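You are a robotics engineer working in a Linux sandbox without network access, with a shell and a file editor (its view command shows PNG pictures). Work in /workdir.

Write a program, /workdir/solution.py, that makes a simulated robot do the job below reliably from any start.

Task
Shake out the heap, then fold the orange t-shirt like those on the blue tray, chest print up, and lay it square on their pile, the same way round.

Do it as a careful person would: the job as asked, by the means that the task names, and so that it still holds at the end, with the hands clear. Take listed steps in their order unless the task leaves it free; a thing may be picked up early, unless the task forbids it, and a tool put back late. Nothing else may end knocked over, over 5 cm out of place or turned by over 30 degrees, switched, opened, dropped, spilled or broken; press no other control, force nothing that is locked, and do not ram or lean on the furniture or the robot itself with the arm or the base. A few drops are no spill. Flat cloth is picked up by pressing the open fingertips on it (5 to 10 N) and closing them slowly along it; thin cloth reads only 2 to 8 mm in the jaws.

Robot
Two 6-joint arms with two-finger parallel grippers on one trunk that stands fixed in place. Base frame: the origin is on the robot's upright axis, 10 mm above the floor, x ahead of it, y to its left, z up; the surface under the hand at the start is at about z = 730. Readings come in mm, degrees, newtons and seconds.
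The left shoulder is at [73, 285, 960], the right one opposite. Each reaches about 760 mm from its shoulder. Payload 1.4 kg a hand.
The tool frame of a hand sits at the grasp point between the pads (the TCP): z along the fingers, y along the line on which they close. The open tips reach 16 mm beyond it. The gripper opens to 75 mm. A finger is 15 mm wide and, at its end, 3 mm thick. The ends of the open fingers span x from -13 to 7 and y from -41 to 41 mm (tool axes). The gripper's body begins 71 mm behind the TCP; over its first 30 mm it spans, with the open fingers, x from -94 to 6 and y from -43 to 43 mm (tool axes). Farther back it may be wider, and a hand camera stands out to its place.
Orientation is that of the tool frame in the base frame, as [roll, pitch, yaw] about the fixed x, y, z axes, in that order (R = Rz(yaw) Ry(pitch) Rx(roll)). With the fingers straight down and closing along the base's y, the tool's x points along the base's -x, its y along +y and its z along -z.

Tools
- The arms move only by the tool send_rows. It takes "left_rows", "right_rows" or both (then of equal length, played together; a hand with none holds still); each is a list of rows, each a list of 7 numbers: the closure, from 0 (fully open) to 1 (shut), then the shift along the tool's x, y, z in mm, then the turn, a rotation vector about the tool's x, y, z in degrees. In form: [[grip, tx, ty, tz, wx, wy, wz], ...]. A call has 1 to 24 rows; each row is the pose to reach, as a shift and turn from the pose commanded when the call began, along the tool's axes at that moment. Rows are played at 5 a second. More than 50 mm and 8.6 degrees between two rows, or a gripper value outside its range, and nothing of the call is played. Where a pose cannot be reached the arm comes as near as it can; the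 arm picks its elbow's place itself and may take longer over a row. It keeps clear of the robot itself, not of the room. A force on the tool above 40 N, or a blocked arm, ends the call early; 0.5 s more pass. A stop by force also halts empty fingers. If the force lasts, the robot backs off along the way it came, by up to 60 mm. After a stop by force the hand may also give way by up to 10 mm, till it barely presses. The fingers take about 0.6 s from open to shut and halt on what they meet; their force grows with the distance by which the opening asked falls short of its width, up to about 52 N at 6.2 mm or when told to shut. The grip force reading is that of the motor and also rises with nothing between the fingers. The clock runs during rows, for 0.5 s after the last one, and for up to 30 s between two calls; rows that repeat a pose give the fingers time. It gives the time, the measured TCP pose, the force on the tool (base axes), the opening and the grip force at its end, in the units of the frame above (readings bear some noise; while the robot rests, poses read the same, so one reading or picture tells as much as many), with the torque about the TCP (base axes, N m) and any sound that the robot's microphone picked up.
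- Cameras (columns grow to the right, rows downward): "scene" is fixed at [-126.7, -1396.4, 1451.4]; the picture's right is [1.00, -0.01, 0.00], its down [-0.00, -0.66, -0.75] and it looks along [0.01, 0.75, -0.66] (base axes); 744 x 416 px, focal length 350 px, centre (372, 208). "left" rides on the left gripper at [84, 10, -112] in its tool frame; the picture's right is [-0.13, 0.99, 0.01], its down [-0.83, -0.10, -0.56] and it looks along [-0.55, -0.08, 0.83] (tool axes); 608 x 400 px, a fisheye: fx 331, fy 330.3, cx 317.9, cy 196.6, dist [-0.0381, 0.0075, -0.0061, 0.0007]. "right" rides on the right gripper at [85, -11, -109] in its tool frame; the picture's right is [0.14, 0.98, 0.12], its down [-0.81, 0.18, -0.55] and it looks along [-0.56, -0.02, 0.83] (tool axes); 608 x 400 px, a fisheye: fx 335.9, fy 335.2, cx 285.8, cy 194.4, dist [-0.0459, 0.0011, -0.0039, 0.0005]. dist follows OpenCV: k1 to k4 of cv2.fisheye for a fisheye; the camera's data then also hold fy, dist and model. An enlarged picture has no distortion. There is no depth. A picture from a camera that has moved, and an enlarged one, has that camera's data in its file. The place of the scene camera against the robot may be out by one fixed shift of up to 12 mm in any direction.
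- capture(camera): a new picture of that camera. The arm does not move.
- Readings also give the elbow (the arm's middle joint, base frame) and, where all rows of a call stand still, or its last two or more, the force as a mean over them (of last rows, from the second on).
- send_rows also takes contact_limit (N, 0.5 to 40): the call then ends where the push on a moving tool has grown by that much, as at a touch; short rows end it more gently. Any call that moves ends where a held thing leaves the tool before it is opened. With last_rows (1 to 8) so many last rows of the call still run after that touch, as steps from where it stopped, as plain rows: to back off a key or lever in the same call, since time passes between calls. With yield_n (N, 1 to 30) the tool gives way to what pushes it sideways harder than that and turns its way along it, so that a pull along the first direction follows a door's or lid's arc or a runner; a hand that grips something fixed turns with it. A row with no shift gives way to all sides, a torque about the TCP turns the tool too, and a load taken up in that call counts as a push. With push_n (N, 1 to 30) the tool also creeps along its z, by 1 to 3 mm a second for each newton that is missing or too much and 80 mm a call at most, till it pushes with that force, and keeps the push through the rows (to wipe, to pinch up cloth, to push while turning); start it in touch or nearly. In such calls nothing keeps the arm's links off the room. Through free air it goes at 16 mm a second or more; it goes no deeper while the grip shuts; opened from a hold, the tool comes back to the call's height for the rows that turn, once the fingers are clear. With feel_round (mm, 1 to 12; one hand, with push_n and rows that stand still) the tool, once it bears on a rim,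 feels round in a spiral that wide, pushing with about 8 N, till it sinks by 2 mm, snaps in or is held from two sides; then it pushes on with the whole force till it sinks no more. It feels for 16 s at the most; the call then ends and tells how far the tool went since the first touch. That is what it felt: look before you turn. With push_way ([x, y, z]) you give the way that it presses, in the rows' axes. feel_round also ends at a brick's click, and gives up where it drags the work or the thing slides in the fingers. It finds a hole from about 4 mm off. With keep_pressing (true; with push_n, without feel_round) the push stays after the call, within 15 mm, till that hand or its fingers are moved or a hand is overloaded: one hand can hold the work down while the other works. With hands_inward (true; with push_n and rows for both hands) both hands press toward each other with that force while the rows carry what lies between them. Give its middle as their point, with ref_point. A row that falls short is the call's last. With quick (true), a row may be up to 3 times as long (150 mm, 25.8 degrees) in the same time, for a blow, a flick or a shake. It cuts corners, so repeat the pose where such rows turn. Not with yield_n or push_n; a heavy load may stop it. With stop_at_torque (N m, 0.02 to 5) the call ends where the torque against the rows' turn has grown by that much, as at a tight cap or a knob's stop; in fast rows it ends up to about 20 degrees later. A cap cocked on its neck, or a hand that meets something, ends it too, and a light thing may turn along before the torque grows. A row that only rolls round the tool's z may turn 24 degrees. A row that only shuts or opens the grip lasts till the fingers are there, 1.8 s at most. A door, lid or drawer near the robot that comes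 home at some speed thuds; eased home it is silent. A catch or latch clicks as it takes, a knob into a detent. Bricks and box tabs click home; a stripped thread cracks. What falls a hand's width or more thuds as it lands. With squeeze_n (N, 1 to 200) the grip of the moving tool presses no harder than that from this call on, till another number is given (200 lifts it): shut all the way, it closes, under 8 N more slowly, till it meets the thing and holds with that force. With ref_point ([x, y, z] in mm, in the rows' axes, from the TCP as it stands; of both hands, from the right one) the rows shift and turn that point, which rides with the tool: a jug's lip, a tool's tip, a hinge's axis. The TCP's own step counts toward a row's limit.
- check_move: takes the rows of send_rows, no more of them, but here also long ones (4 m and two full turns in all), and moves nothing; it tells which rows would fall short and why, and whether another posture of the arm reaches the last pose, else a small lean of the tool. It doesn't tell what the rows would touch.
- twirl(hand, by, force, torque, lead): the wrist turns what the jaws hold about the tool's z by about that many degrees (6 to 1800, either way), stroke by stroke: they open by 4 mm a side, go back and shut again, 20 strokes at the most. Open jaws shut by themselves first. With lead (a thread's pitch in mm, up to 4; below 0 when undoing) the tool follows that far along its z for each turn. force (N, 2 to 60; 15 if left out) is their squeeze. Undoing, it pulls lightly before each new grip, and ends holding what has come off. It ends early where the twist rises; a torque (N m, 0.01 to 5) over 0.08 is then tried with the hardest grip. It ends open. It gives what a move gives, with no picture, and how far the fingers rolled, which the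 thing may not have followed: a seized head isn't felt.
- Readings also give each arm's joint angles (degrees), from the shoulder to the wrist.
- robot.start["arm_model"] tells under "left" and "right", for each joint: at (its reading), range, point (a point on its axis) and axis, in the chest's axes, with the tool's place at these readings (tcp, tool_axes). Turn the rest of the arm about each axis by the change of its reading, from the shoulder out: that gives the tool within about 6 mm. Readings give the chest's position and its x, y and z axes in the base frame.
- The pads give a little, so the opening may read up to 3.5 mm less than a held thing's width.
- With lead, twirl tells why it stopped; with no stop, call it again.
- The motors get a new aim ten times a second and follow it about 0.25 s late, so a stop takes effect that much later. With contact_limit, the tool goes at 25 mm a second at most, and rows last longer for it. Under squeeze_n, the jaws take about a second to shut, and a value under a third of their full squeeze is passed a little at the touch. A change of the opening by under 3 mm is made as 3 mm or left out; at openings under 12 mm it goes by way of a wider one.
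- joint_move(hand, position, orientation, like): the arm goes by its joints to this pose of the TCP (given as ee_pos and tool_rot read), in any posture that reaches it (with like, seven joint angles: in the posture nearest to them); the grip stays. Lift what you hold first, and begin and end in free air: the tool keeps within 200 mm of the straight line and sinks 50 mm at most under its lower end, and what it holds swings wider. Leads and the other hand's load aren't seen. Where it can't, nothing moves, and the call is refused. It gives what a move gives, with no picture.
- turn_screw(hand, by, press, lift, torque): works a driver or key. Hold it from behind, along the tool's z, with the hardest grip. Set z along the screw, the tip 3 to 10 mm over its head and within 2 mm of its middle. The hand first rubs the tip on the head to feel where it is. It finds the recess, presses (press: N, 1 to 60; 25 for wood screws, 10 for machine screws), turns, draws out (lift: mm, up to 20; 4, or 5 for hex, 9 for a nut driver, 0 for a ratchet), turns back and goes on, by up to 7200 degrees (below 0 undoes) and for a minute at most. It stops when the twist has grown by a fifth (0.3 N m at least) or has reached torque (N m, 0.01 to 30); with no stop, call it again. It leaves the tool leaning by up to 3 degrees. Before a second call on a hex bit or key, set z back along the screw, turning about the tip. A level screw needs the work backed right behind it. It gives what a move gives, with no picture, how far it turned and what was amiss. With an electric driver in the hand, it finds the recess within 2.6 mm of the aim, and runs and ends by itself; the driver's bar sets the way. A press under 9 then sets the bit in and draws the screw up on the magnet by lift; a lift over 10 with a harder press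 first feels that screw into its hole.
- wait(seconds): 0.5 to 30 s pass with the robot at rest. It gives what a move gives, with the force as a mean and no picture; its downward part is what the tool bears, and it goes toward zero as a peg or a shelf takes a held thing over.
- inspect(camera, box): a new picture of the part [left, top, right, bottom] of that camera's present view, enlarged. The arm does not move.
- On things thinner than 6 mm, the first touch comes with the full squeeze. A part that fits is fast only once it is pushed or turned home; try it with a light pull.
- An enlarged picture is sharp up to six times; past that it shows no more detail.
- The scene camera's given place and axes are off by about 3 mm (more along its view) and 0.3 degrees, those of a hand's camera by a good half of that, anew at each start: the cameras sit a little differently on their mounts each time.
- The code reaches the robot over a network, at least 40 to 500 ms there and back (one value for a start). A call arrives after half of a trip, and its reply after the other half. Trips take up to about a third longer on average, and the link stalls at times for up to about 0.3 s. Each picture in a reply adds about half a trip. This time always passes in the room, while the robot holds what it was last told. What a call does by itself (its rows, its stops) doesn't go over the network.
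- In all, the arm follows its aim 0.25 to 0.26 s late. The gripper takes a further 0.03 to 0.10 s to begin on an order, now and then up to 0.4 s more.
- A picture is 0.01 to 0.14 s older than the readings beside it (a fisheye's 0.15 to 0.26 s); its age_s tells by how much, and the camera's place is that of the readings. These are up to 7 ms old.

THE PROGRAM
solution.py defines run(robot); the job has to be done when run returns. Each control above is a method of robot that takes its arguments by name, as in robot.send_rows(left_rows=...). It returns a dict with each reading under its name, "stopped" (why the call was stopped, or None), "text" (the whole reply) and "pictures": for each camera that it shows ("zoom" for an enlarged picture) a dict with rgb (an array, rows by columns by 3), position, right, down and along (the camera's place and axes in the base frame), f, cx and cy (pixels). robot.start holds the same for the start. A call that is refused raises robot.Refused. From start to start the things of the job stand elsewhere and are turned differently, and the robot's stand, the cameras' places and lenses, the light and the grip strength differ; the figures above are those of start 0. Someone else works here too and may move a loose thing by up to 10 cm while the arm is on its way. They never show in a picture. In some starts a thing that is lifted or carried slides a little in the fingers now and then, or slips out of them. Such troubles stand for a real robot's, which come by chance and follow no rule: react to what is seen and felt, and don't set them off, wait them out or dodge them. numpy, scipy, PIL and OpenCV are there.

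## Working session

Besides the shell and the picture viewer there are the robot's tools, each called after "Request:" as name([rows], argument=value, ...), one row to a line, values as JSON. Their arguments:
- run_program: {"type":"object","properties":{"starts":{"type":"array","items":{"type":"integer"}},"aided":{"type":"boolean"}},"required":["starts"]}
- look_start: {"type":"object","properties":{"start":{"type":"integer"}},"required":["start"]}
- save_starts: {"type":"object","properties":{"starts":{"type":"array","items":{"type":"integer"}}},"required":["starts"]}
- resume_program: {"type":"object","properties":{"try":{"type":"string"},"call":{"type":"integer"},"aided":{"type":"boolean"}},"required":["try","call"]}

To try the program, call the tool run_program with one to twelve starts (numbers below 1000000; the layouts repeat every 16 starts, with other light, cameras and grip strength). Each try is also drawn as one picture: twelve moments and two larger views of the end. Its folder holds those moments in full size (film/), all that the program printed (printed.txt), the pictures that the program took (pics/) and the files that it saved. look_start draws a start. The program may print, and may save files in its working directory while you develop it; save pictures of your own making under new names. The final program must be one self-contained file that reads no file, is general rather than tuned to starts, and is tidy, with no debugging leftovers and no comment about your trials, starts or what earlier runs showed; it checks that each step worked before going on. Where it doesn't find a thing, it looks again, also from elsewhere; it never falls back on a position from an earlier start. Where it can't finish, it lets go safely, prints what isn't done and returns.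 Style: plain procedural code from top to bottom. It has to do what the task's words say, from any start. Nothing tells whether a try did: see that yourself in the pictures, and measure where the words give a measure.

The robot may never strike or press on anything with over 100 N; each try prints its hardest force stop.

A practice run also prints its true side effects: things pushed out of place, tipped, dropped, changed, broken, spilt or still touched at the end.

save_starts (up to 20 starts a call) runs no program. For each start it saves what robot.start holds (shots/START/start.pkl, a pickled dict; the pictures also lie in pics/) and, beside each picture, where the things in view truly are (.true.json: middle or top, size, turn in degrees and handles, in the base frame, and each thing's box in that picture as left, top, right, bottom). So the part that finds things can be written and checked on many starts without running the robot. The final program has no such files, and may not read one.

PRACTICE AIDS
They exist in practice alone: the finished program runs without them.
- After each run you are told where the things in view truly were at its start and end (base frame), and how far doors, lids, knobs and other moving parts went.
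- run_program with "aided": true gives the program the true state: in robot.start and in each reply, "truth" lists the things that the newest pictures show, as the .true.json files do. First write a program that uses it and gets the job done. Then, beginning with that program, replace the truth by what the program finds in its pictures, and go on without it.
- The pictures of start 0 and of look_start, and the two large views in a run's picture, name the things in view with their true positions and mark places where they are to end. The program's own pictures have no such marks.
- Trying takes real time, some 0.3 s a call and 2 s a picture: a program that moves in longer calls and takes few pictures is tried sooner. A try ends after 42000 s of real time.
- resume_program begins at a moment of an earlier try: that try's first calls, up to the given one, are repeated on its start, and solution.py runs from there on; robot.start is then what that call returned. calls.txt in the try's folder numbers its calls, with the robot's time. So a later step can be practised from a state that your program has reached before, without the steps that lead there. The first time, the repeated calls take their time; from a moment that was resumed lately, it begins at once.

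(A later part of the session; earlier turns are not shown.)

View /workdir/v/m1.jpg

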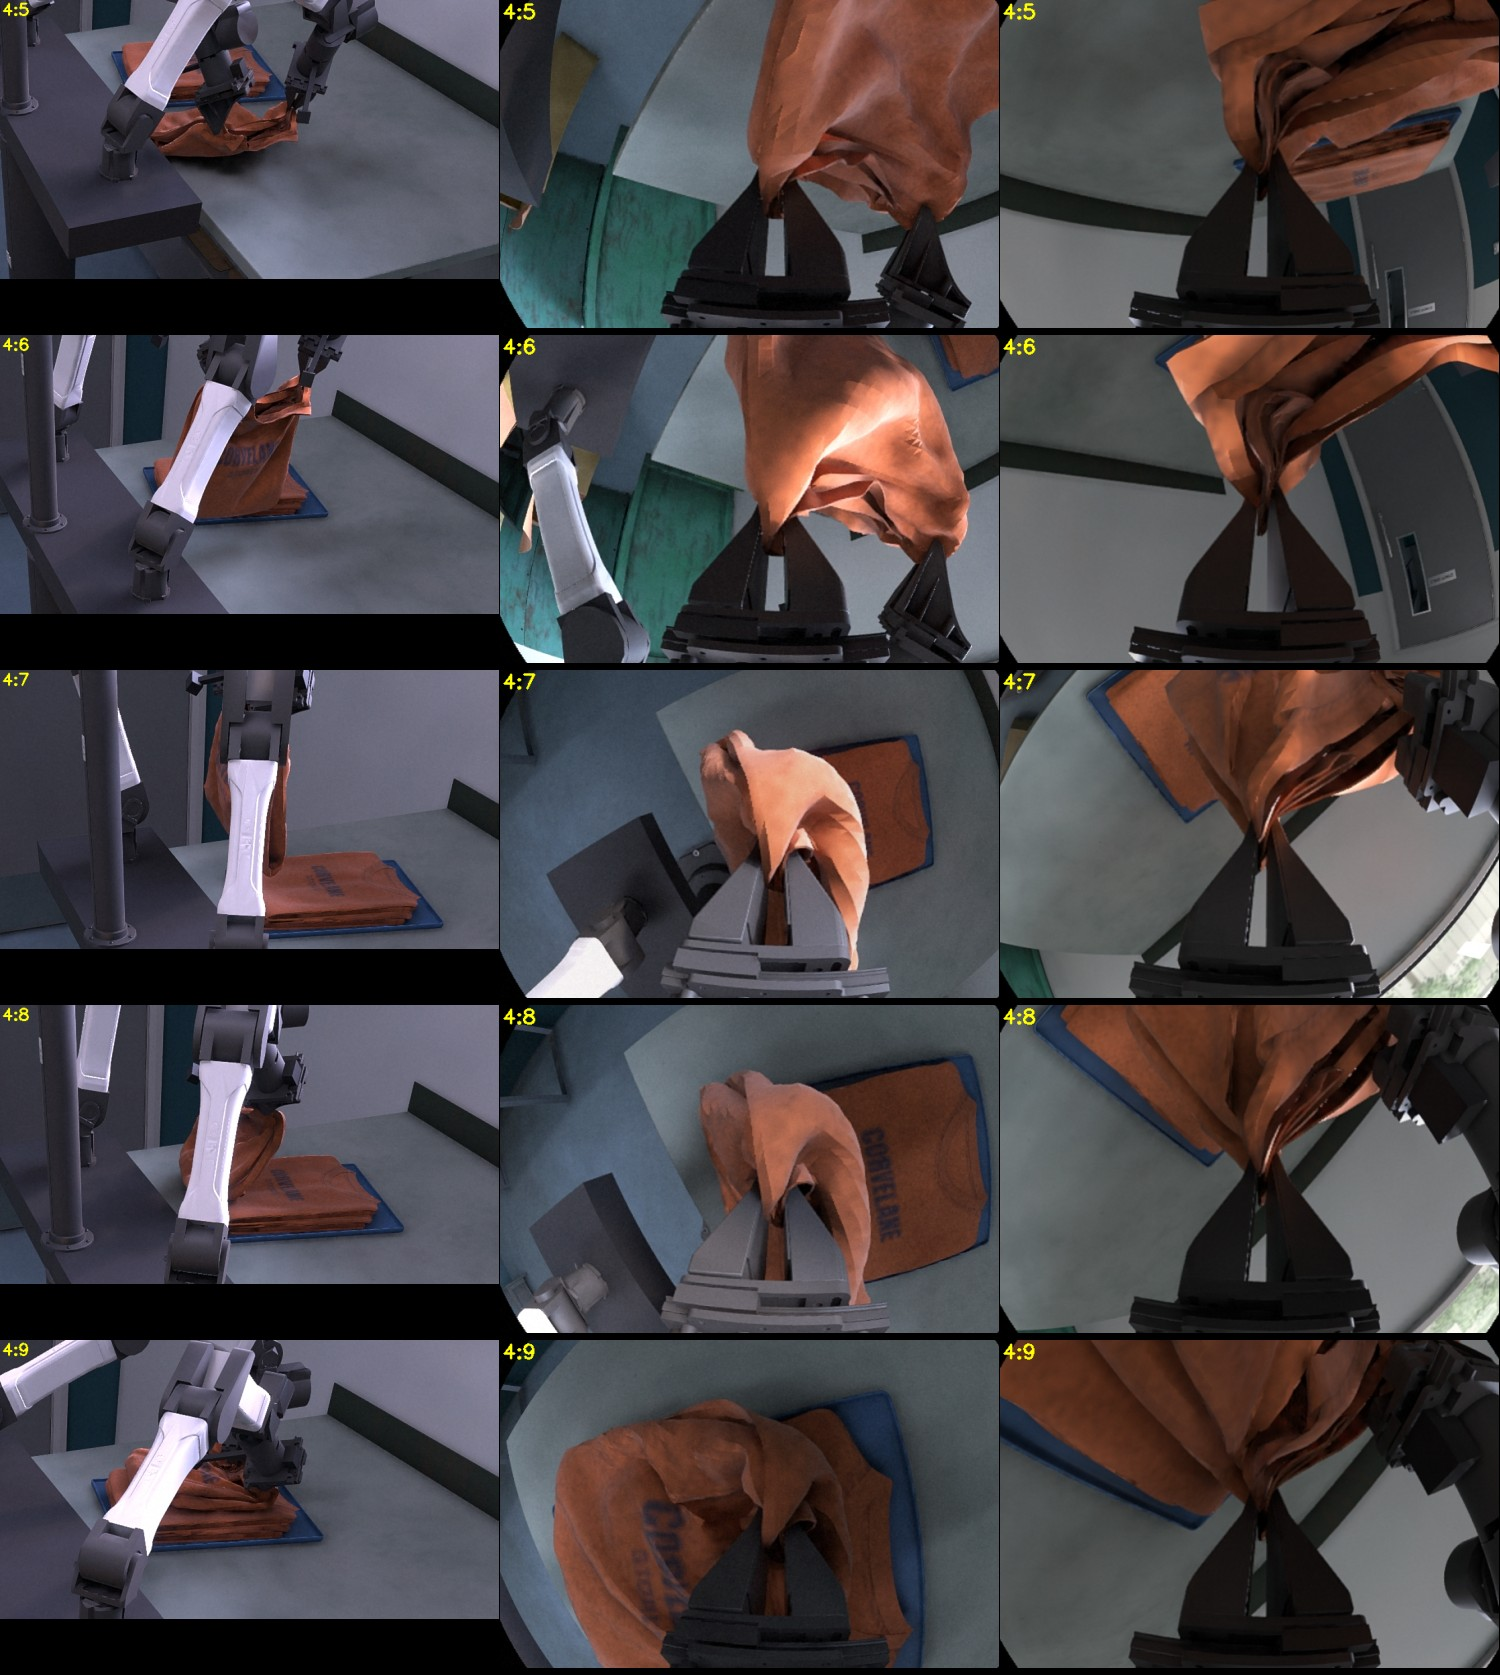

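View /workdir/v/m.jpg

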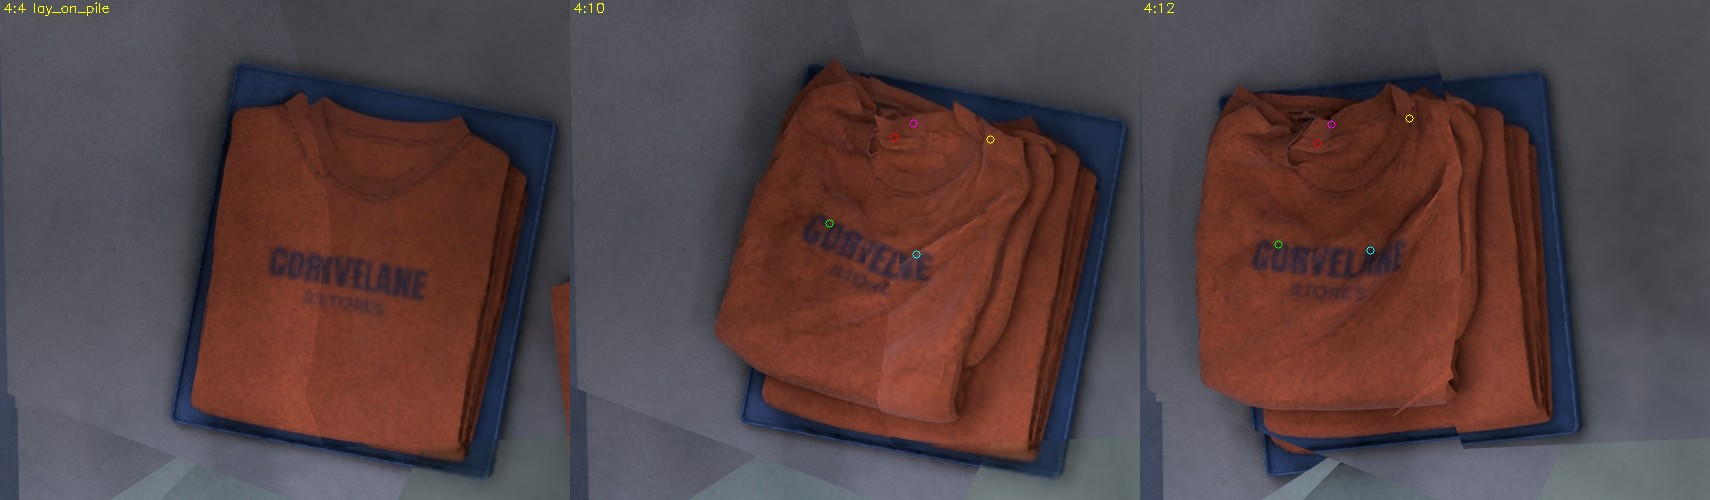

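```bash
cd /workdir; wc -l src/*.py; cat b.sh; cat src/a_arm.py
```

```text
  277 src/a_arm.py
  239 src/b_see.py
  162 src/c_hand.py
  273 src/d_find.py
  133 src/dev.py
   25 src/dev2.py
    2 src/dev3.py
  139 src/e_unfold.py
  154 src/f_fold.py
   76 src/g_main.py
 1480 total
#!/bin/bash
cd /workdir; ./build.sh src/a_arm.py src/b_see.py src/c_hand.py src/d_find.py src/e_unfold.py src/f_fold.py src/dev.py src/g_main.py src/dev2.py src/dev3.py
import itertools

import numpy as np
import cv2
from scipy import linalg, ndimage, optimize
from scipy.spatial.transform import Rotation

HANDS = ("left", "right")
MIRROR = np.array([-1, 1, 1, 1, -1, -1])

# Arm geometry in mm and degrees, joint stiffness in N m per radian.
FOOT = {"left": np.array([60.0, 300.0, 960.0]), "right": np.array([60.0, -300.0, 960.0])}
FEET = np.array([FOOT[hand] for hand in HANDS])
SHOULDER, UPPER, FORE, FORE_BEND, WRIST, FINGER, TCP_OFFSET = 20.0, 264.0, 252.2, 13.77, 74.1, 166.2, 44.3
Q_MIN = np.array([-140.0, -88.0, 25.0, -88.0, -88.0, -118.0])
Q_MAX = np.array([140.0, 118.0, 165.0, 88.0, 88.0, 118.0])
STIFFNESS = np.array([80.0, 80.0, 80.0, 10.0, 10.0, 10.0])
LINK_MASS = np.array([0.0, 1.3, 0.9, 0.45, 0.35, 0.6])
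TIP = np.array([3.0, 0.0, 16.0])
HAND_CORNERS = np.array([[102, 0, -95], [102, 0, -128], [-94, 60, -71], [-94, -60, -71], [6, 60, -71], [6, -60, -71]], float)
# Balls that cover the hand (place in the tool's frame, radius) and the arm (link, place across and along it, radius).
HAND_BALLS = np.array([[-3, 0, -5, 28], [-15, 0, -55, 38], [-75, 0, -80, 34], [-44, 0, -125, 34], [-44, 0, -170, 38], [86, 0, -118, 18],
                       [35, 0, -122, 14]])
ARM_BALLS = np.array([[1, -14, 39, 59], [1, -9, 142, 48], [1, -7, 225, 58], [2, -53, 21, 87], [2, -49, 85, 44], [2, -24, 141, 39],
                      [2, -8, 211, 45], [2, 4, 253, 51], [3, -65, 67, 40]])
BALL_RADII = np.r_[HAND_BALLS[:, 3], ARM_BALLS[:, 3]]
# Front, half width and top of the trunk; front, half width and underside of the head.
TRUNK, HEAD = (178.0, 490.0, 858.0), (50.0, 110.0, 1380.0)
FINGERS_DOWN = np.diag([-1.0, 1.0, -1.0])


class Trouble(Exception):
    """A step could not be carried out as planned."""


# ---------------------------------------------------------------- geometry

def unit(v):
    v = np.asarray(v, float)
    return v / np.maximum(np.linalg.norm(v, axis=-1, keepdims=True), 1e-9)


def length(v):
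    return np.linalg.norm(v, axis=-1)


def heading(v):
    return np.degrees(np.arctan2(v[..., 1], v[..., 0]))


def direction(degrees):
    return np.stack([np.cos(np.radians(degrees)), np.sin(np.radians(degrees))], -1)


def wrap(degrees, period=360.0):
    return (degrees + period / 2) % period - period / 2


def turn(axis, degrees):
    """Rotation matrices about the axis x (0), y (1) or z (2)."""
    a = np.radians(np.asarray(degrees, float))
    i, j = (axis + 1) % 3, (axis + 2) % 3
    R = np.zeros(a.shape + (3, 3))
    R[..., axis, axis] = 1
    R[..., i, i] = R[..., j, j] = np.cos(a)
    R[..., j, i] = np.sin(a)
    R[..., i, j] = -np.sin(a)
    return R


def attitude(yaw, tilt, side=0.0):
    """Tool axes for pinching a ridge that runs toward yaw; the fingers lean along it by tilt and to its left by side."""
    return turn(2, yaw) @ turn(1, -np.asarray(tilt, float)) @ turn(0, side) @ FINGERS_DOWN


def forward(hand, q):
    """TCP position, tool axes, and a point on and the direction of each joint axis."""
    A = turn(2, q[..., 0])
    upper, fore, B = (A @ turn(1, q[..., 1:last].sum(-1) - bend) for last, bend in ((2, 0), (3, FORE_BEND), (4, 0)))
    R = B @ turn(0, -q[..., 4]) @ turn(2, q[..., 5])
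    none = np.zeros(A.shape[:-1])
    links = np.stack([none, SHOULDER * A[..., 0], UPPER * upper[..., 2], FORE * fore[..., 2], WRIST * B[..., 2], none], -2)
    points = FOOT[hand] + np.cumsum(links, -2)
    axes = np.stack([A[..., 2], A[..., 1], A[..., 1], A[..., 1], -B[..., 0], R[..., 2]], -2)
    return points[..., 5, :] + R @ [TCP_OFFSET, 0, FINGER], R, points, axes


def inverse(hand, p, R):
    """Joint angles for TCP poses; beyond the arm's length the elbow's angle falls below its range."""
    w = p - R @ [TCP_OFFSET, 0, FINGER] - FOOT[hand]
    q1 = heading(w)
    local = turn(2, -q1) @ R
    q5 = np.degrees(np.arcsin(np.clip(local[..., 1, 2], -1, 1)))
    lean = wrap(np.degrees(np.arctan2(local[..., 0, 2], local[..., 2, 2])) - 110) + 110
    r = length(w[..., :2]) - SHOULDER - WRIST * np.sin(np.radians(lean))
    h = w[..., 2] - WRIST * np.cos(np.radians(lean))
    span = np.hypot(r, h)
    bend = np.arccos(np.clip((span ** 2 - UPPER ** 2 - FORE ** 2) / (2 * UPPER * FORE), -1, 1))
    q2 = np.degrees(np.arctan2(r, h) - np.arctan2(FORE * np.sin(bend), UPPER + FORE * np.cos(bend)))
    q3 = np.degrees(bend) + FORE_BEND
    q6 = heading((turn(0, q5) @ turn(1, -lean) @ local)[..., :, 0])
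    return np.stack([q1, q2, q3 - np.maximum(span - UPPER - FORE, 0), lean - q2 - q3, q5, q6], -1)


def gravity_torque(R, points, axes):
    middles = np.array([points[0], points[1:3].mean(0), points[2:4].mean(0), points[4] + 40 * axes[4],
                        points[4] + 30 * R[:, 2], points[4] + R @ [5, 0, 85]])
    weights = np.outer(LINK_MASS, [0, 0, -9.81e-3])
    moments = np.cross(middles[None] - points[:, None], weights[None]) * np.triu(np.ones((6, 6)))[..., None]
    return (moments.sum(1) * axes).sum(1)


def joint_error(errors, torque):
    """True minus read joint angles: offsets, sag under gravity, and play in the wrist."""
    return errors[:6] + errors[6:12] * torque + np.eye(6)[4] * errors[12] * np.tanh(torque[4] / 0.05)


def foot_turn(errors):
    return turn(0, errors[16]) @ turn(1, errors[17])


def true_pose(rig, hand, q):
    """Where the fingertips and the tool's axes truly are when the motors read q."""
    errors = rig["errors"][hand]
    p, R = forward(hand, q + joint_error(errors, gravity_torque(*forward(hand, q)[1:])))[:2]
    T = foot_turn(errors)
    return FOOT[hand] + errors[13:16] + T @ (p + R @ TIP - FOOT[hand]), T @ R


def true_joints(rig, hand, tip, R):
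    errors = rig["errors"][hand]
    T = foot_turn(errors)
    return inverse(hand, (tip - R @ TIP - FOOT[hand] - errors[13:16]) @ T + FOOT[hand], T.T @ R)


def motor_joints(rig, hand, tip, R, force=(0.0, 0.0, 0.0)):
    """The angles to command so that the fingertips are at tip and exert this force."""
    q = true_joints(rig, hand, np.asarray(tip, float), R)
    q[2] = max(q[2], FORE_BEND)
    p, R, points, axes = forward(hand, q)
    torque = np.cross(axes, p + R @ TIP - points) @ force / 1000
    q = q - joint_error(rig["errors"][hand], gravity_torque(R, points, axes)) + np.degrees(torque / STIFFNESS)
    q[1:4] += max(Q_MIN[2] + 0.5 - q[2], 0) * np.array([-0.5, 1, -0.5])
    return np.clip(q, Q_MIN + 0.5, Q_MAX - 0.5)


def arm_balls(hand, q):
    p, R, points, axes = forward(hand, q)
    along = unit(np.diff(points, axis=-2))[..., ARM_BALLS[:, 0], :]
    arm = points[..., ARM_BALLS[:, 0], :] + ARM_BALLS[:, 1:2] * np.cross(axes[..., 1:2, :], along) + ARM_BALLS[:, 2:3] * along
    return np.concatenate([p[..., None, :] + HAND_BALLS[:, :3] @ np.swapaxes(R, -1, -2), arm], -2)


def gaps_between_arms(left_balls, right_balls):
    return (length(left_balls[..., None, :] - right_balls[..., None, :, :]) - BALL_RADII).min(-1) - BALL_RADII


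def arm_gap(left_q, right_q):
    return gaps_between_arms(arm_balls("left", left_q), arm_balls("right", right_q)).min()


def margins(rig, hands, tips, angles):
    """The distances to the joints' limits (degrees), and to the end of the reach, the table and the robot itself (mm)."""
    found, balls = [], []
    for i, hand in enumerate(hands):
        tip, R = tips[..., i, :], attitude(*np.moveaxis(angles[..., i, :], -1, 0))
        q = true_joints(rig, hand, tip, R)
        balls.append(arm_balls(hand, q))
        bend = q[..., 2:3] - FORE_BEND
        slack = UPPER + FORE - np.sqrt(UPPER ** 2 + FORE ** 2 + 2 * UPPER * FORE * np.cos(np.radians(bend)))
        q = q - rig["errors"][hand][:6]
        x, y, z = np.moveaxis(tip[..., None] + R @ (HAND_CORNERS - TIP).T, -2, 0)
        found += [np.where(bend > 0, slack, bend) - 2, np.delete(q - Q_MIN, 2, -1), Q_MAX - q, z - rig["table_z"] - 5,
                  np.max([x - TRUNK[0], np.abs(y) - TRUNK[1], z - TRUNK[2]], 0)]
        x, y, z = np.moveaxis(balls[-1], -1, 0)
        found.append((np.max([x - HEAD[0], np.abs(y) - HEAD[1], HEAD[2] - z], 0) - BALL_RADII) / 2)
    if len(hands) == 2:
        found.append(gaps_between_arms(*balls) / 5)
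    return np.concatenate(found, -1)


# ---------------------------------------------------------------- moving

def read_pose(reply, hand):
    R = Rotation.from_euler("xyz", reply[hand + "_tool_rot"], degrees=True).as_matrix()
    return np.array(reply[hand + "_ee_pos"], float), R


def read_joints(rig, hand):
    return inverse(hand, *read_pose(rig["reply"], hand))


def fingertips(rig, hand):
    return true_pose(rig, hand, read_joints(rig, hand))[0]


def hold_still(rig):
    """Commands both hands to where they are, so that later rows start from a known pose."""
    for hand in HANDS:
        reply = rig["reply"]
        rig["aim"][hand] = np.r_[read_joints(rig, hand), rig["aim"][hand][6]]
        try:
            rig["reply"] = rig["robot"].joint_move(hand=hand, position=list(reply[hand + "_ee_pos"]),
                                                   orientation=list(reply[hand + "_tool_rot"]), like=list(reply[hand + "_joint angles"]))
        except rig["robot"].Refused:
            pass


def step_size(hand, a, b):
    """The step between two sets of joint angles, as a share of the longest ordinary row."""
    (pa, Ra), (pb, Rb) = forward(hand, a)[:2], forward(hand, b)[:2]
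    return max(length(pa - pb) / 49, np.degrees(Rotation.from_matrix(Ra.T @ Rb).magnitude()) / 8.4, np.abs(a - b).max() / 15)


def play(rig, plans):
    """Plays rows of six joint angles and a closure, for one hand or both."""
    count = max(len(plan) for plan in plans.values())
    plans = {hand: np.array([rig["aim"][hand], *plan, *[plan[-1]] * (count - len(plan))]) for hand, plan in plans.items()}
    sizes = [max(step_size(hand, plan[i], plan[i + 1]) for hand, plan in plans.items()) for i in range(count)]
    times = []
    for i in range(count):
        parts = 2 if len(plans) == 2 and sizes[i] > 0.4 and arm_gap(plans["left"][i + 1], plans["right"][i]) < 8 else 1
        while any(step_size(hand, a, b) > 2.95 for hand, plan in plans.items() for a, b in itertools.pairwise(np.linspace(*plan[i:i + 2], parts + 1))):
            parts += 1
        times += list(np.linspace(i, i + 1, parts + 1)[1:])
    for first in range(0, len(times), 24):
        rows = {}
        for hand, plan in plans.items():
            p0, R0 = forward(hand, rig["aim"][hand])[:2]
            rows[hand + "_rows"] = []
            for row in np.stack([np.interp(times[first:first + 24], range(count + 1), column) for column in plan.T], 1):
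                p, R = forward(hand, row)[:2]
                spin = Rotation.from_matrix(R0.T @ R).as_rotvec(degrees=True)
                rows[hand + "_rows"].append(np.r_[np.clip(row[6], 0, 1), (p - p0) @ R0, spin].tolist())
                rig["aim"][hand] = row
        reply = rig["reply"] = rig["robot"].send_rows(quick=bool(max(sizes) > 1), **rows)
        if reply["stopped"] or "out of reach" in reply["text"]:
            for hand in plans:
                width = reply[hand + "_grip_width"]
                rig["aim"][hand][6] = 1 if width < 20 else 1 - width / 75
            hold_still(rig)
            raise Trouble(f"a move ended early ({reply['stopped'] or 'it fell short'})")


def joint_path(hand, start, goal, pace=1.6):
    steps = np.linspace(start[:6], goal[:6], 9)
    count = int(8 * max(step_size(hand, a, b) for a, b in zip(steps, steps[1:])) / pace) + 1
    count = max(count, int(np.abs(goal[:6] - start[:6]).max() / 20) + 1)
    return [np.r_[q, goal[6]] for q in np.linspace(start[:6], goal[:6], count + 1)[1:]]


def go(rig, goals, rest=0):
    """Moves the joints straight to their goals (six angles and a closure for each hand)."""
    plans = {hand: joint_path(hand, rig["aim"][hand], np.asarray(goal, float)) for hand, goal in goals.items()}
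    play(rig, {hand: plan + plan[-1:] * rest for hand, plan in plans.items()})


def plan_attitudes(rig, hands, path, wish, firmness):
    """Yaw, tilt and side along a path that keep all margins, change smoothly and stay near the wish; and their cost."""
    count = 3 * len(hands)
    steps = np.kron(np.diff(np.eye(len(path)), axis=0), np.eye(count))
    smooth, pull = 0.03 * steps.T @ steps, firmness.ravel() ** 2
    nudges = np.eye(count + 1, count, -1).reshape(count + 1, 1, -1, 3) * 0.3
    angles, outward = wish.copy(), path - [FOOT[hand] for hand in hands]
    leans = np.arange(0.0, 140, 5)
    wrists = np.stack([-outward[..., 2], length(outward[..., :2])], -1)[..., None, :] - (WRIST + FINGER) * direction(leans)
    needed = leans[np.argmin(np.maximum(length(wrists), 510), -1)][..., None]
    angles[:6, :, 0] += wrap(heading(outward[4]) - wish[4, :, 0]) * np.minimum(needed[4, :, 0] / 40, 1) * (firmness[4, :, 2] > 1)
    angles[..., 1:] = np.where(needed > 0, needed * direction(heading(outward) - angles[..., 0]), wish[..., 1:])
    for stride in np.geomspace(25, 1, 22):
        lacks = 2 * np.logaddexp(0, (6 - margins(rig, hands, path, angles + nudges)) / 2)
        J = np.moveaxis(lacks[1:] - lacks[0], 0, 1) / 0.3
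        slope = pull * (angles - wish).ravel() + smooth @ angles.ravel() + (J @ lacks[0][..., None]).ravel()
        curvature = np.diag(pull + 0.003) + smooth + linalg.block_diag(*(J @ np.swapaxes(J, 1, 2)))
        step = np.linalg.solve(curvature, -slope).reshape(angles.shape)
        angles += step / np.maximum(length(step) / stride, 1)[..., None]
    return angles, pull @ (angles - wish).ravel() ** 2 + angles.ravel() @ smooth @ angles.ravel() + (lacks[0] ** 2).sum()
```

```bash
cd /workdir; cat src/c_hand.py
```

```text
# ---------------------------------------------------------------- looking at the table

OVERVIEW = np.array([[15, 25, 42, 86, -30, -95], [0, 25, 42, 86, 42, 95], [-15, 25, 42, 86, 10, 95], [-15, -5, 70, 86, 0, 95]], float)
PARKED = np.array([-15.0, -15, 70, 86, 0, 60])


def from_above(rig, views, height):
    """The views joined at this height over the table, and where they all show orange cloth."""
    points = at_height(MAP_POINTS, rig["table_z"] + height)
    rgb, best = np.zeros(MAP_SHAPE + (3,), np.uint8), np.zeros(MAP_SHAPE)
    bare = np.zeros(MAP_SHAPE, bool)
    for view in views:
        cam = true_camera(view, rig["errors"][view["hand"]])
        pixels = project(cam, points)
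        free = sample(view["free"], pixels, cv2.INTER_NEAREST) > 0
        picture = sample(cam["rgb"], pixels)
        worth = free * (cam["position"][2] - points[..., 2]) / length(points - cam["position"])
        rgb[worth > best] = picture[worth > best]
        best = np.maximum(best, worth)
        bare |= free & ~grow((orangeness(cv2.blur(picture, (2, 2))) > 0.2) | ~free, 8)
    return rgb, ndimage.binary_fill_holes(orangeness(rgb) > 0.2) & ndimage.binary_fill_holes(~bare & (best > 0))


def look(rig):
    """Raises both hands, takes their pictures of the table, and finds the tray in them."""
    views = []
    for q in OVERVIEW:
        travel(rig, {"left": np.r_[q * MIRROR, 1], "right": np.r_[q, 1]}, rest=1)
        views += [take_view(rig, hand) for hand in HANDS]
    locate_tray(rig, views)
    return views


# ---------------------------------------------------------------- handling cloth

def route(*legs):
    """Rows along a start and further corner points, each of these with its longest step in mm."""
    rows = [np.asarray(legs[0], float)]
    for goal, step in legs[1:]:
        rows += list(np.linspace(rows[-1], goal, int(length(goal - rows[-1]).max() / step) + 2)[1:])
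    return np.array(rows)


def up(heights):
    return np.asarray(heights, float)[..., None, None] * [0, 0, 1.0]


def on_table(rig, depth, along, height=0.0):
    """Points so far from the table's near edge, along it to the left, and above the cloth on it."""
    points = np.stack(np.broadcast_arrays(rig["room"][0] + np.asarray(depth), along, rig["table_z"] + 3 + np.asarray(height)), -1)
    return points @ turn(2, rig["table_yaw"]).T


def table_coordinates(rig, points):
    return points[..., :2] @ turn(2, rig["table_yaw"])[:2, :2] - [rig["room"][0], 0]


def way_up(rig, hands, spots):
    """Four rows that lead up from spots near the table, the last ones toward the middle of the arm's reach."""
    if spots[:, 2].min() > rig["table_z"] + 170:
        return np.array([spots] * 4)
    outward = spots[:, :2] - [FOOT[hand][:2] for hand in hands]
    inward = at_height(unit(outward) * np.clip((450 - length(outward)) / 200, -1, 1)[:, None], 0)
    return spots + up([20, 55, 110, 170]) + np.array([0, 0, 10, 30])[:, None, None] * inward


def plan_carry(rig, hands, path, ridges, leans=0.0, held=None, grip_firmness=0.3, sweeps=(0.0, 0.0)):
    """Attitudes along a path [row, hand, xyz] from the pinch to the release, with the ways there and away.
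    The ridges of cloth should run toward the given headings, and the fingers lean by leans (degrees toward x and y).
    The hands come down beside their spots by sweeps."""
    ends = np.pad(np.arange(len(path)), 4, mode="edge")
    ridges, leans = np.broadcast_to(ridges, path.shape[:2])[ends], np.broadcast_to(leans, path.shape[:2] + (2,))[ends]
    path = np.vstack([way_up(rig, hands, path[0] + at_height(sweeps, 0))[::-1], path, way_up(rig, hands, path[-1])])
    weights = np.ones(path.shape) * [0.06, 0.04, 0.03]
    weights[3:5] = [grip_firmness, 0.08, 3.0] if held is None else 1.0
    outward = heading(path[4] - [FOOT[hand] for hand in hands]) if held is None else held[:, 0]
    offsets = wrap(ridges[0] - outward, 180)
    choices = [[a] if held is not None or abs(a) < 50 else [a, a - 180 * np.sign(a)] for a in offsets]
    plans = []
    for choice in itertools.product(*choices):
        yaws = ridges - ridges[0] + outward + choice
        wish = np.stack([yaws, (leans * direction(yaws)).sum(-1), (leans * direction(yaws + 90)).sum(-1)], -1)
        if held is not None:
            wish[:5] = held
        plans.append(plan_attitudes(rig, hands, path, wish, weights))
    angles = min(plans, key=lambda plan: plan[1])[0]
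    room = margins(rig, hands, path, angles).min(-1)
    if room.min() < -28 or (held is None and room[4] < -8):
        raise Trouble("the hands cannot go the way that is needed")
    return {"hands": hands, "path": path, "angles": angles}


def follow(rig, plan, rows, closures=1.0, shifts=0.0, forces=0.0):
    """Plays these rows of a plan."""
    path, axes = plan["path"][rows] + shifts, attitude(*np.moveaxis(plan["angles"][rows], -1, 0))
    closures, forces = np.broadcast_to(closures, len(path)), np.broadcast_to(forces, path.shape)
    play(rig, {hand: [np.r_[motor_joints(rig, hand, path[k, i], axes[k, i], forces[k, i]), closures[k]] for k in range(len(path))]
               for i, hand in enumerate(plan["hands"])})


def travel(rig, goals, rest=0):
    """Takes both arms to their goals through free air, by way of the parked postures where they would meet."""
    parked = {"left": np.r_[PARKED * MIRROR, 1], "right": np.r_[PARKED, 1]}
    goals = {**parked, **goals}
    ways = [[goals], [{**goals, "left": parked["left"]}, goals], [{**goals, "right": parked["right"]}, goals],
            [{**rig["aim"], "left": parked["left"]}, parked, goals], [{**rig["aim"], "right": parked["right"]}, parked, goals]]
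    gaps = [min(arm_gap(*(np.linspace(a[hand], b[hand], 22)[1:-1] for hand in HANDS)) for a, b in zip([rig["aim"]] + way, way)) for way in ways]
    for stop in ways[np.argmax(np.minimum(gaps, 20))]:
        go(rig, stop, rest)


def approach(rig, plan, closure):
    travel(rig, {hand: np.r_[motor_joints(rig, hand, plan["path"][0, i], attitude(*plan["angles"][0, i])), closure]
                 for i, hand in enumerate(plan["hands"])})


def holds(rig, hand):
    return rig["aim"][hand][6] == 1 and rig["reply"][hand + "_grip_width"] > 0.8


def pinch(rig, plan, opening=50.0, force=7.0, rows=4):
    """Presses the open fingertips on the cloth and closes them along it.
    Where a hand comes down beside its spot, one finger pins the cloth and the other sweeps all its layers up against it."""
    closure = 1 - opening / 75
    approach(rig, plan, closure)
    pushes = force * np.r_[0, 0, 0, 0, 0.5, 1, np.linspace(1.2, 0.85, rows), 0.85]
    closures = np.r_[np.full(5, closure), np.linspace(closure, 0.8, rows + 1), 1]
    shares = np.r_[1, 1, np.linspace(1, 0, rows + 1), 0][:, None, None]
    closing = {key: np.vstack([plan[key][1:4], plan[key][4] + shares * (plan[key][3] - plan[key][4]) * used])
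               for key, used in (("path", [1, 1, 0]), ("angles", 1))}
    follow(rig, {**plan, **closing}, slice(None), closures, forces=up(-pushes))
    if not all(holds(rig, hand) for hand in plan["hands"]):
        raise Trouble("the fingers caught nothing")


def set_down(rig, plan, first=5, opening=36.0, strokes=0):
    """Follows the rest of a plan, lets go so many strokes before its end and lifts the hands clear."""
    last = len(plan["path"]) - 5 - strokes
    rows = [*range(first, last + 1), last]
    follow(rig, plan, rows + [last, *range(last, len(plan["path"]))], [1] * len(rows) + [1 - opening / 75] * (6 + strokes))


def let_go_safely(rig):
    """Opens the hands; cloth that is in the air is first lowered onto the free part of the table."""
    for tries_left in (2, 1, 0):
        try:
            heights = {hand: fingertips(rig, hand)[2] - rig["table_z"] for hand in HANDS}
            bearer = [hand for hand in HANDS if holds(rig, hand) and heights[hand] > 40 and tries_left][-1:]
            go(rig, {hand: np.r_[rig["aim"][hand][:6], 1 if hand in bearer else 0.55] for hand in HANDS}, rest=1)
            apart = 20 * (arm_gap(rig["aim"]["left"], rig["aim"]["right"]) < 80)
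            go(rig, {hand: rig["aim"][hand] + [side * apart, -20 * (heights[hand] < 250), 0, 0, 0, 0, 0] for hand, side in zip(HANDS, (1, -1))})
            if bearer:
                along = -40 if bearer == ["left"] else -300
                path = route(on_table(rig, 150, [along], 640), (on_table(rig, 280, [0.3 * along - 110], 90), 70))
                plan = plan_carry(rig, bearer, path, heading(path - FOOT[bearer[0]]), grip_firmness=0.06)
                approach(rig, plan, 1)
                set_down(rig, plan, 4)
            return
        except Trouble as trouble:
            print("While letting go:", trouble)
```

```bash
cd /workdir; cat src/f_fold.py
```

```text
# ---------------------------------------------------------------- folding

SLEEVE_GRIP, HEM_GRIP = np.array([335.0, 172.0]), np.array([224.0, 660.0])
SIDE_FOLD = (5.0, 0.0)
FRICTION = 0.5


def carry(rig, path, ridges, leans=0.0, strokes=0, sweeps=(0.0, 0.0), **how):
    """Pinches the cloth with both hands at the path's first row and lets go so many strokes before its last."""
    plan = plan_carry(rig, HANDS, path, ridges, leans, sweeps=sweeps)
    pinch(rig, plan, **how)
    set_down(rig, plan, strokes=strokes)


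def stroked(path, way, distance):
    """The path with two more rows, on which the opened fingers stroke the pinched edge flat."""
    return np.vstack([path, [path[-1] + at_height(share * distance * direction(way), rise) for share, rise in ((0.5, 0), (1, 4))]])


def fold_near_side(rig, sight, pose, line):
    """Turns the near sleeve and hem corner over onto the shirt's back, about a line so far from its middle at the shoulder and the hem."""
    candidates = np.array([spot_on_shirt(sight, pose, SLEEVE_GRIP - shift * np.array([0.8, 0.6])) for shift in range(0, 90, 8)])
    sleeve = candidates[np.argmax(np.minimum(table_coordinates(rig, candidates)[:, 0], 24))]
    grips = unplaced(pose, np.array([spot_on_shirt(sight, pose, HEM_GRIP), sleeve]))
    lines = np.interp(grips[:, 1], FAR_GRIPS[:, 1], line + SIDE_FOLD)
    radii = grips[:, 0] - lines
    path = [at_height(placed(pose, grips), rig["table_z"] + 3)]
    for out, rise in ((0.93, 0.2), (0.75, 0.5), (0.45, 0.8), (0.1, 0.97), (-0.2, 0.92), (-0.5, 0.72), (-0.75, 0.45), (-0.92, 0.2), (-1, 0)):
        xy = placed(pose, np.c_[lines + out * radii + 8 * (1 - out), grips[:, 1] + [5, 0]])
        path.append(at_height(xy, rig["table_z"] + np.array([16, 22]) + rise * (radii - 15)))
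    path = stroked(np.array(path), pose[2] - 90, 40)
    carry(rig, path, pose[2], np.linspace(0, 30, len(path))[:, None, None] * direction(pose[2] - 90), 2, opening=44)


def near_side_grips(strip):
    """Spots at the hem and at the shoulder on the near side of the lengthwise folded shirt."""
    return placed(strip["pose"], np.c_[strip["sides"][1, [-3, 2]] - 18, [strip["length"] - 40, 85]])


def pull_nearer(rig, strip):
    """Draws the lengthwise folded shirt by its near side to the table's near right corner."""
    spots = at_height(near_side_grips(strip), rig["table_z"] + 4)
    along = rig["room"][2] + 95 + np.array([length(spots[0] - spots[1]) + 4, 0])
    depth = max(32, 290 - on_table(rig, 0, -100)[0])
    carry(rig, route(spots, (spots + up(12), 20), (on_table(rig, depth, along, 14), 55)), strip["pose"][2], opening=46)


def fold_in_half(rig, strip):
    """Lifts the hem, draws the shirt along till its collar is within both hands' reach, and lays the hem on the shoulders."""
    pose, free = strip["pose"], strip["length"] - 38
    spots = at_height(placed(pose, np.c_[strip["sides"][:, -1] + [24, -24], [free, free]]), rig["table_z"] + 4)
    ahead = at_height(direction(pose[2]), 0)
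    goal = GOAL - table_coordinates(rig, spots)[:, 1].mean()
    lying = free + FRICTION * 280 - np.sqrt((FRICTION * 280) ** 2 + 280 ** 2 + 2 * FRICTION * 280 * free)
    top = goal - HEM_SHORT + lying + FRICTION * lying * np.arccosh(1 + 280 / (FRICTION * lying))
    radius = (free - 90) / 2
    way = list(route((0, 0), (np.array([0, 25]), 30), (np.array([0.3 * top, 150]), 65), (np.array([top, 280]), 50)))
    way += [(top, 280), ((top + goal + radius) / 2, 280)]
    way += [(goal + radius * (1 - out), 24 + rise * (radius - 24))
            for out, rise in ((0, 0.95), (0.2, 0.88), (0.45, 0.7), (0.68, 0.48), (0.86, 0.26), (0.97, 0.08), (1, 0))]
    path = stroked(np.array([spots + shift * ahead + up(height) for shift, height in way]), pose[2] + 180, 45)
    carry(rig, path, pose[2] + 90, -np.linspace(7, 30, len(path))[:, None, None] * ahead[:2], 2, 22 * ahead, opening=54)


HEM_SHORT, GOAL = 46, -195


def collar_grips(packet, width):
    return placed(packet["pose"], [[width / 2 - INSET, DOWN], [INSET - width / 2, DOWN]])


def push_tray(rig, cost):
    """Pushes the tray by its left or right rim, with the shut left hand, to the pose of least cost."""
    pushes = []
    for side, ahead, slant in itertools.product((1, -1), range(-160, 161, 10), range(-16, 17, 4)):
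        contact, way = np.array([side * (rig["room"][10] / 2 + 4), ahead]), slant - 90 * side
        yaws = rig["tray"][2] + np.degrees(contact[::-1] @ direction(way - 90) / TRAY_GYRATION ** 2) * np.arange(0, 180, 6)
        steps = 6 * direction(yaws + way)
        poses = np.c_[rig["tray"][:2] + np.cumsum(steps, 0) - steps[0], yaws, np.ones(len(yaws))]
        path = np.vstack([placed(poses[:1], contact + [side * 24, 0]), placed(poses, contact)])
        fine = (np.abs(length(path - FOOT["left"][:2]) - 430) < 188) & (table_coordinates(rig, path)[..., 1] < rig["room"][3] - 8)
        costs = np.where(np.cumprod(fine)[1:], cost(poses) + 0.1 * abs(slant), np.inf)
        last = np.argmin(costs)
        pushes.append((costs[last], path[:last + 2], np.r_[yaws[0], yaws[:last + 1]] - 90 * side))
    _, path, ways = min(pushes, key=lambda push: push[0])
    plan = plan_carry(rig, ["left"], at_height(path, rig["table_z"] + 2), ways[:, None] + 90, 15 * direction(ways)[:, None])
    approach(rig, plan, 1)
    follow(rig, plan, [1, 2, 3, 4, 4], forces=up([0, 0, 0, -1, -1]))
    rows = [*range(5, len(path) + 4), -5, -5, -5]
    follow(rig, plan, rows, forces=at_height(7 * direction(np.r_[ways[1:], [ways[-1]] * 3]) * np.minimum(np.arange(len(rows)) / 3, 1)[:, None], -1)[:, None])
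    follow(rig, plan, slice(-5, None), shifts=at_height(-12 * direction(ways[-1]), 0))


TRAY_GYRATION = 200.0


def tray_shift(poses, home):
    """How far the tray is from a pose, in mm; a degree counts as two."""
    return length((poses - home) * [1, 1, 2, 0])


def bring_tray_in_reach(rig):
    """Pushes the tray nearer till the right hand reaches the pile's right side; returns the last sight and the pile."""
    for _ in range(4):
        sight = look_at_table(rig)
        pile = find_pile(rig, sight["views"])
        shoulder = unplaced(rig["tray"], placed(pile["pose"], [100, 15]))
        if length(placed(rig["tray"], shoulder)[0] - FOOT["right"][:2]) < 742:
            return sight, pile
        if rig["tray_home"] is None:
            rig["tray_home"] = rig["tray"]
        push_tray(rig, lambda poses: np.maximum(length(placed(poses, shoulder)[:, 0] - FOOT["right"][:2]), 722) + 0.1 * tray_shift(poses, rig["tray_home"]))
    raise Trouble("the tray could not be brought within reach")


def put_tray_back(rig):
    """Pushes the tray back to where it stood; tells whether it is there."""
    for tries_left in range(5, -1, -1):
        if rig["tray_home"] is None:
            return True
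        try:
            look(rig)
            if tray_shift(rig["tray"], rig["tray_home"]) < 42 - 6 * tries_left:
                rig["tray_home"] = None
            elif tries_left:
                push_tray(rig, lambda poses: tray_shift(poses, rig["tray_home"]))
        except Trouble as trouble:
            print(trouble)
            let_go_safely(rig)
    return rig["tray_home"] is None


def lay_on_pile(rig, packet, pile):
    """Hangs the folded shirt by its shoulders, turns its front toward the robot and lays it on the pile, fold first."""
    spots = at_height(collar_grips(packet, packet["sides"][1, 0] - packet["sides"][0, 0]), rig["table_z"] + 5)
    back, ahead = (at_height(direction(thing["pose"][2]), 0) for thing in (packet, pile))
    goals = at_height(collar_grips(pile, length(spots[0] - spots[1]) + 2 * INSET)[::-1], rig["table_z"] + 42)
    hang = packet["length"] - 70
    path = [spots + share * hang * back + up(rise * hang) for share, rise in ((0, 0), (0.02, 0.12), (0.15, 0.38), (0.35, 0.65), (0.55, 0.92), (0.68, 1.15), (0.7, 1.26))]
    above = goals + (hang + 15) * ahead
    path += list(swing(path[-1], above + up(hang + 50), (1 - np.cos(np.linspace(0, np.pi, 11)[1:])) / 2))
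    path += [above + up(hang + 50)]
    path += [goals + share * (hang + 15) * ahead + up(30 + rise * (hang - 30))
             for share, rise in ((1, 1.08), (0.97, 0.93), (0.85, 0.78), (0.68, 0.62), (0.5, 0.46), (0.32, 0.3), (0.16, 0.16), (0.05, 0.06), (0, 0))]
    path = stroked(np.array(path), pile["pose"][2] + 180, 55)
    lines = np.unwrap(heading(path[:, 0] - path[:, 1]), period=360)[:, None]
    edges = direction(packet["pose"][2] + 180 + np.array([-SPLAY, SPLAY]))
    leans = np.linspace(0, 35, len(path))[:, None, None] * direction(lines - 90) - 12 * edges * (np.arange(len(path)) == 0)[:, None, None]
    carry(rig, path, lines + [-SPLAY, SPLAY], leans, 2, 27 * edges, opening=64, force=9)


INSET, DOWN, SPLAY = 35, 70, 45
```

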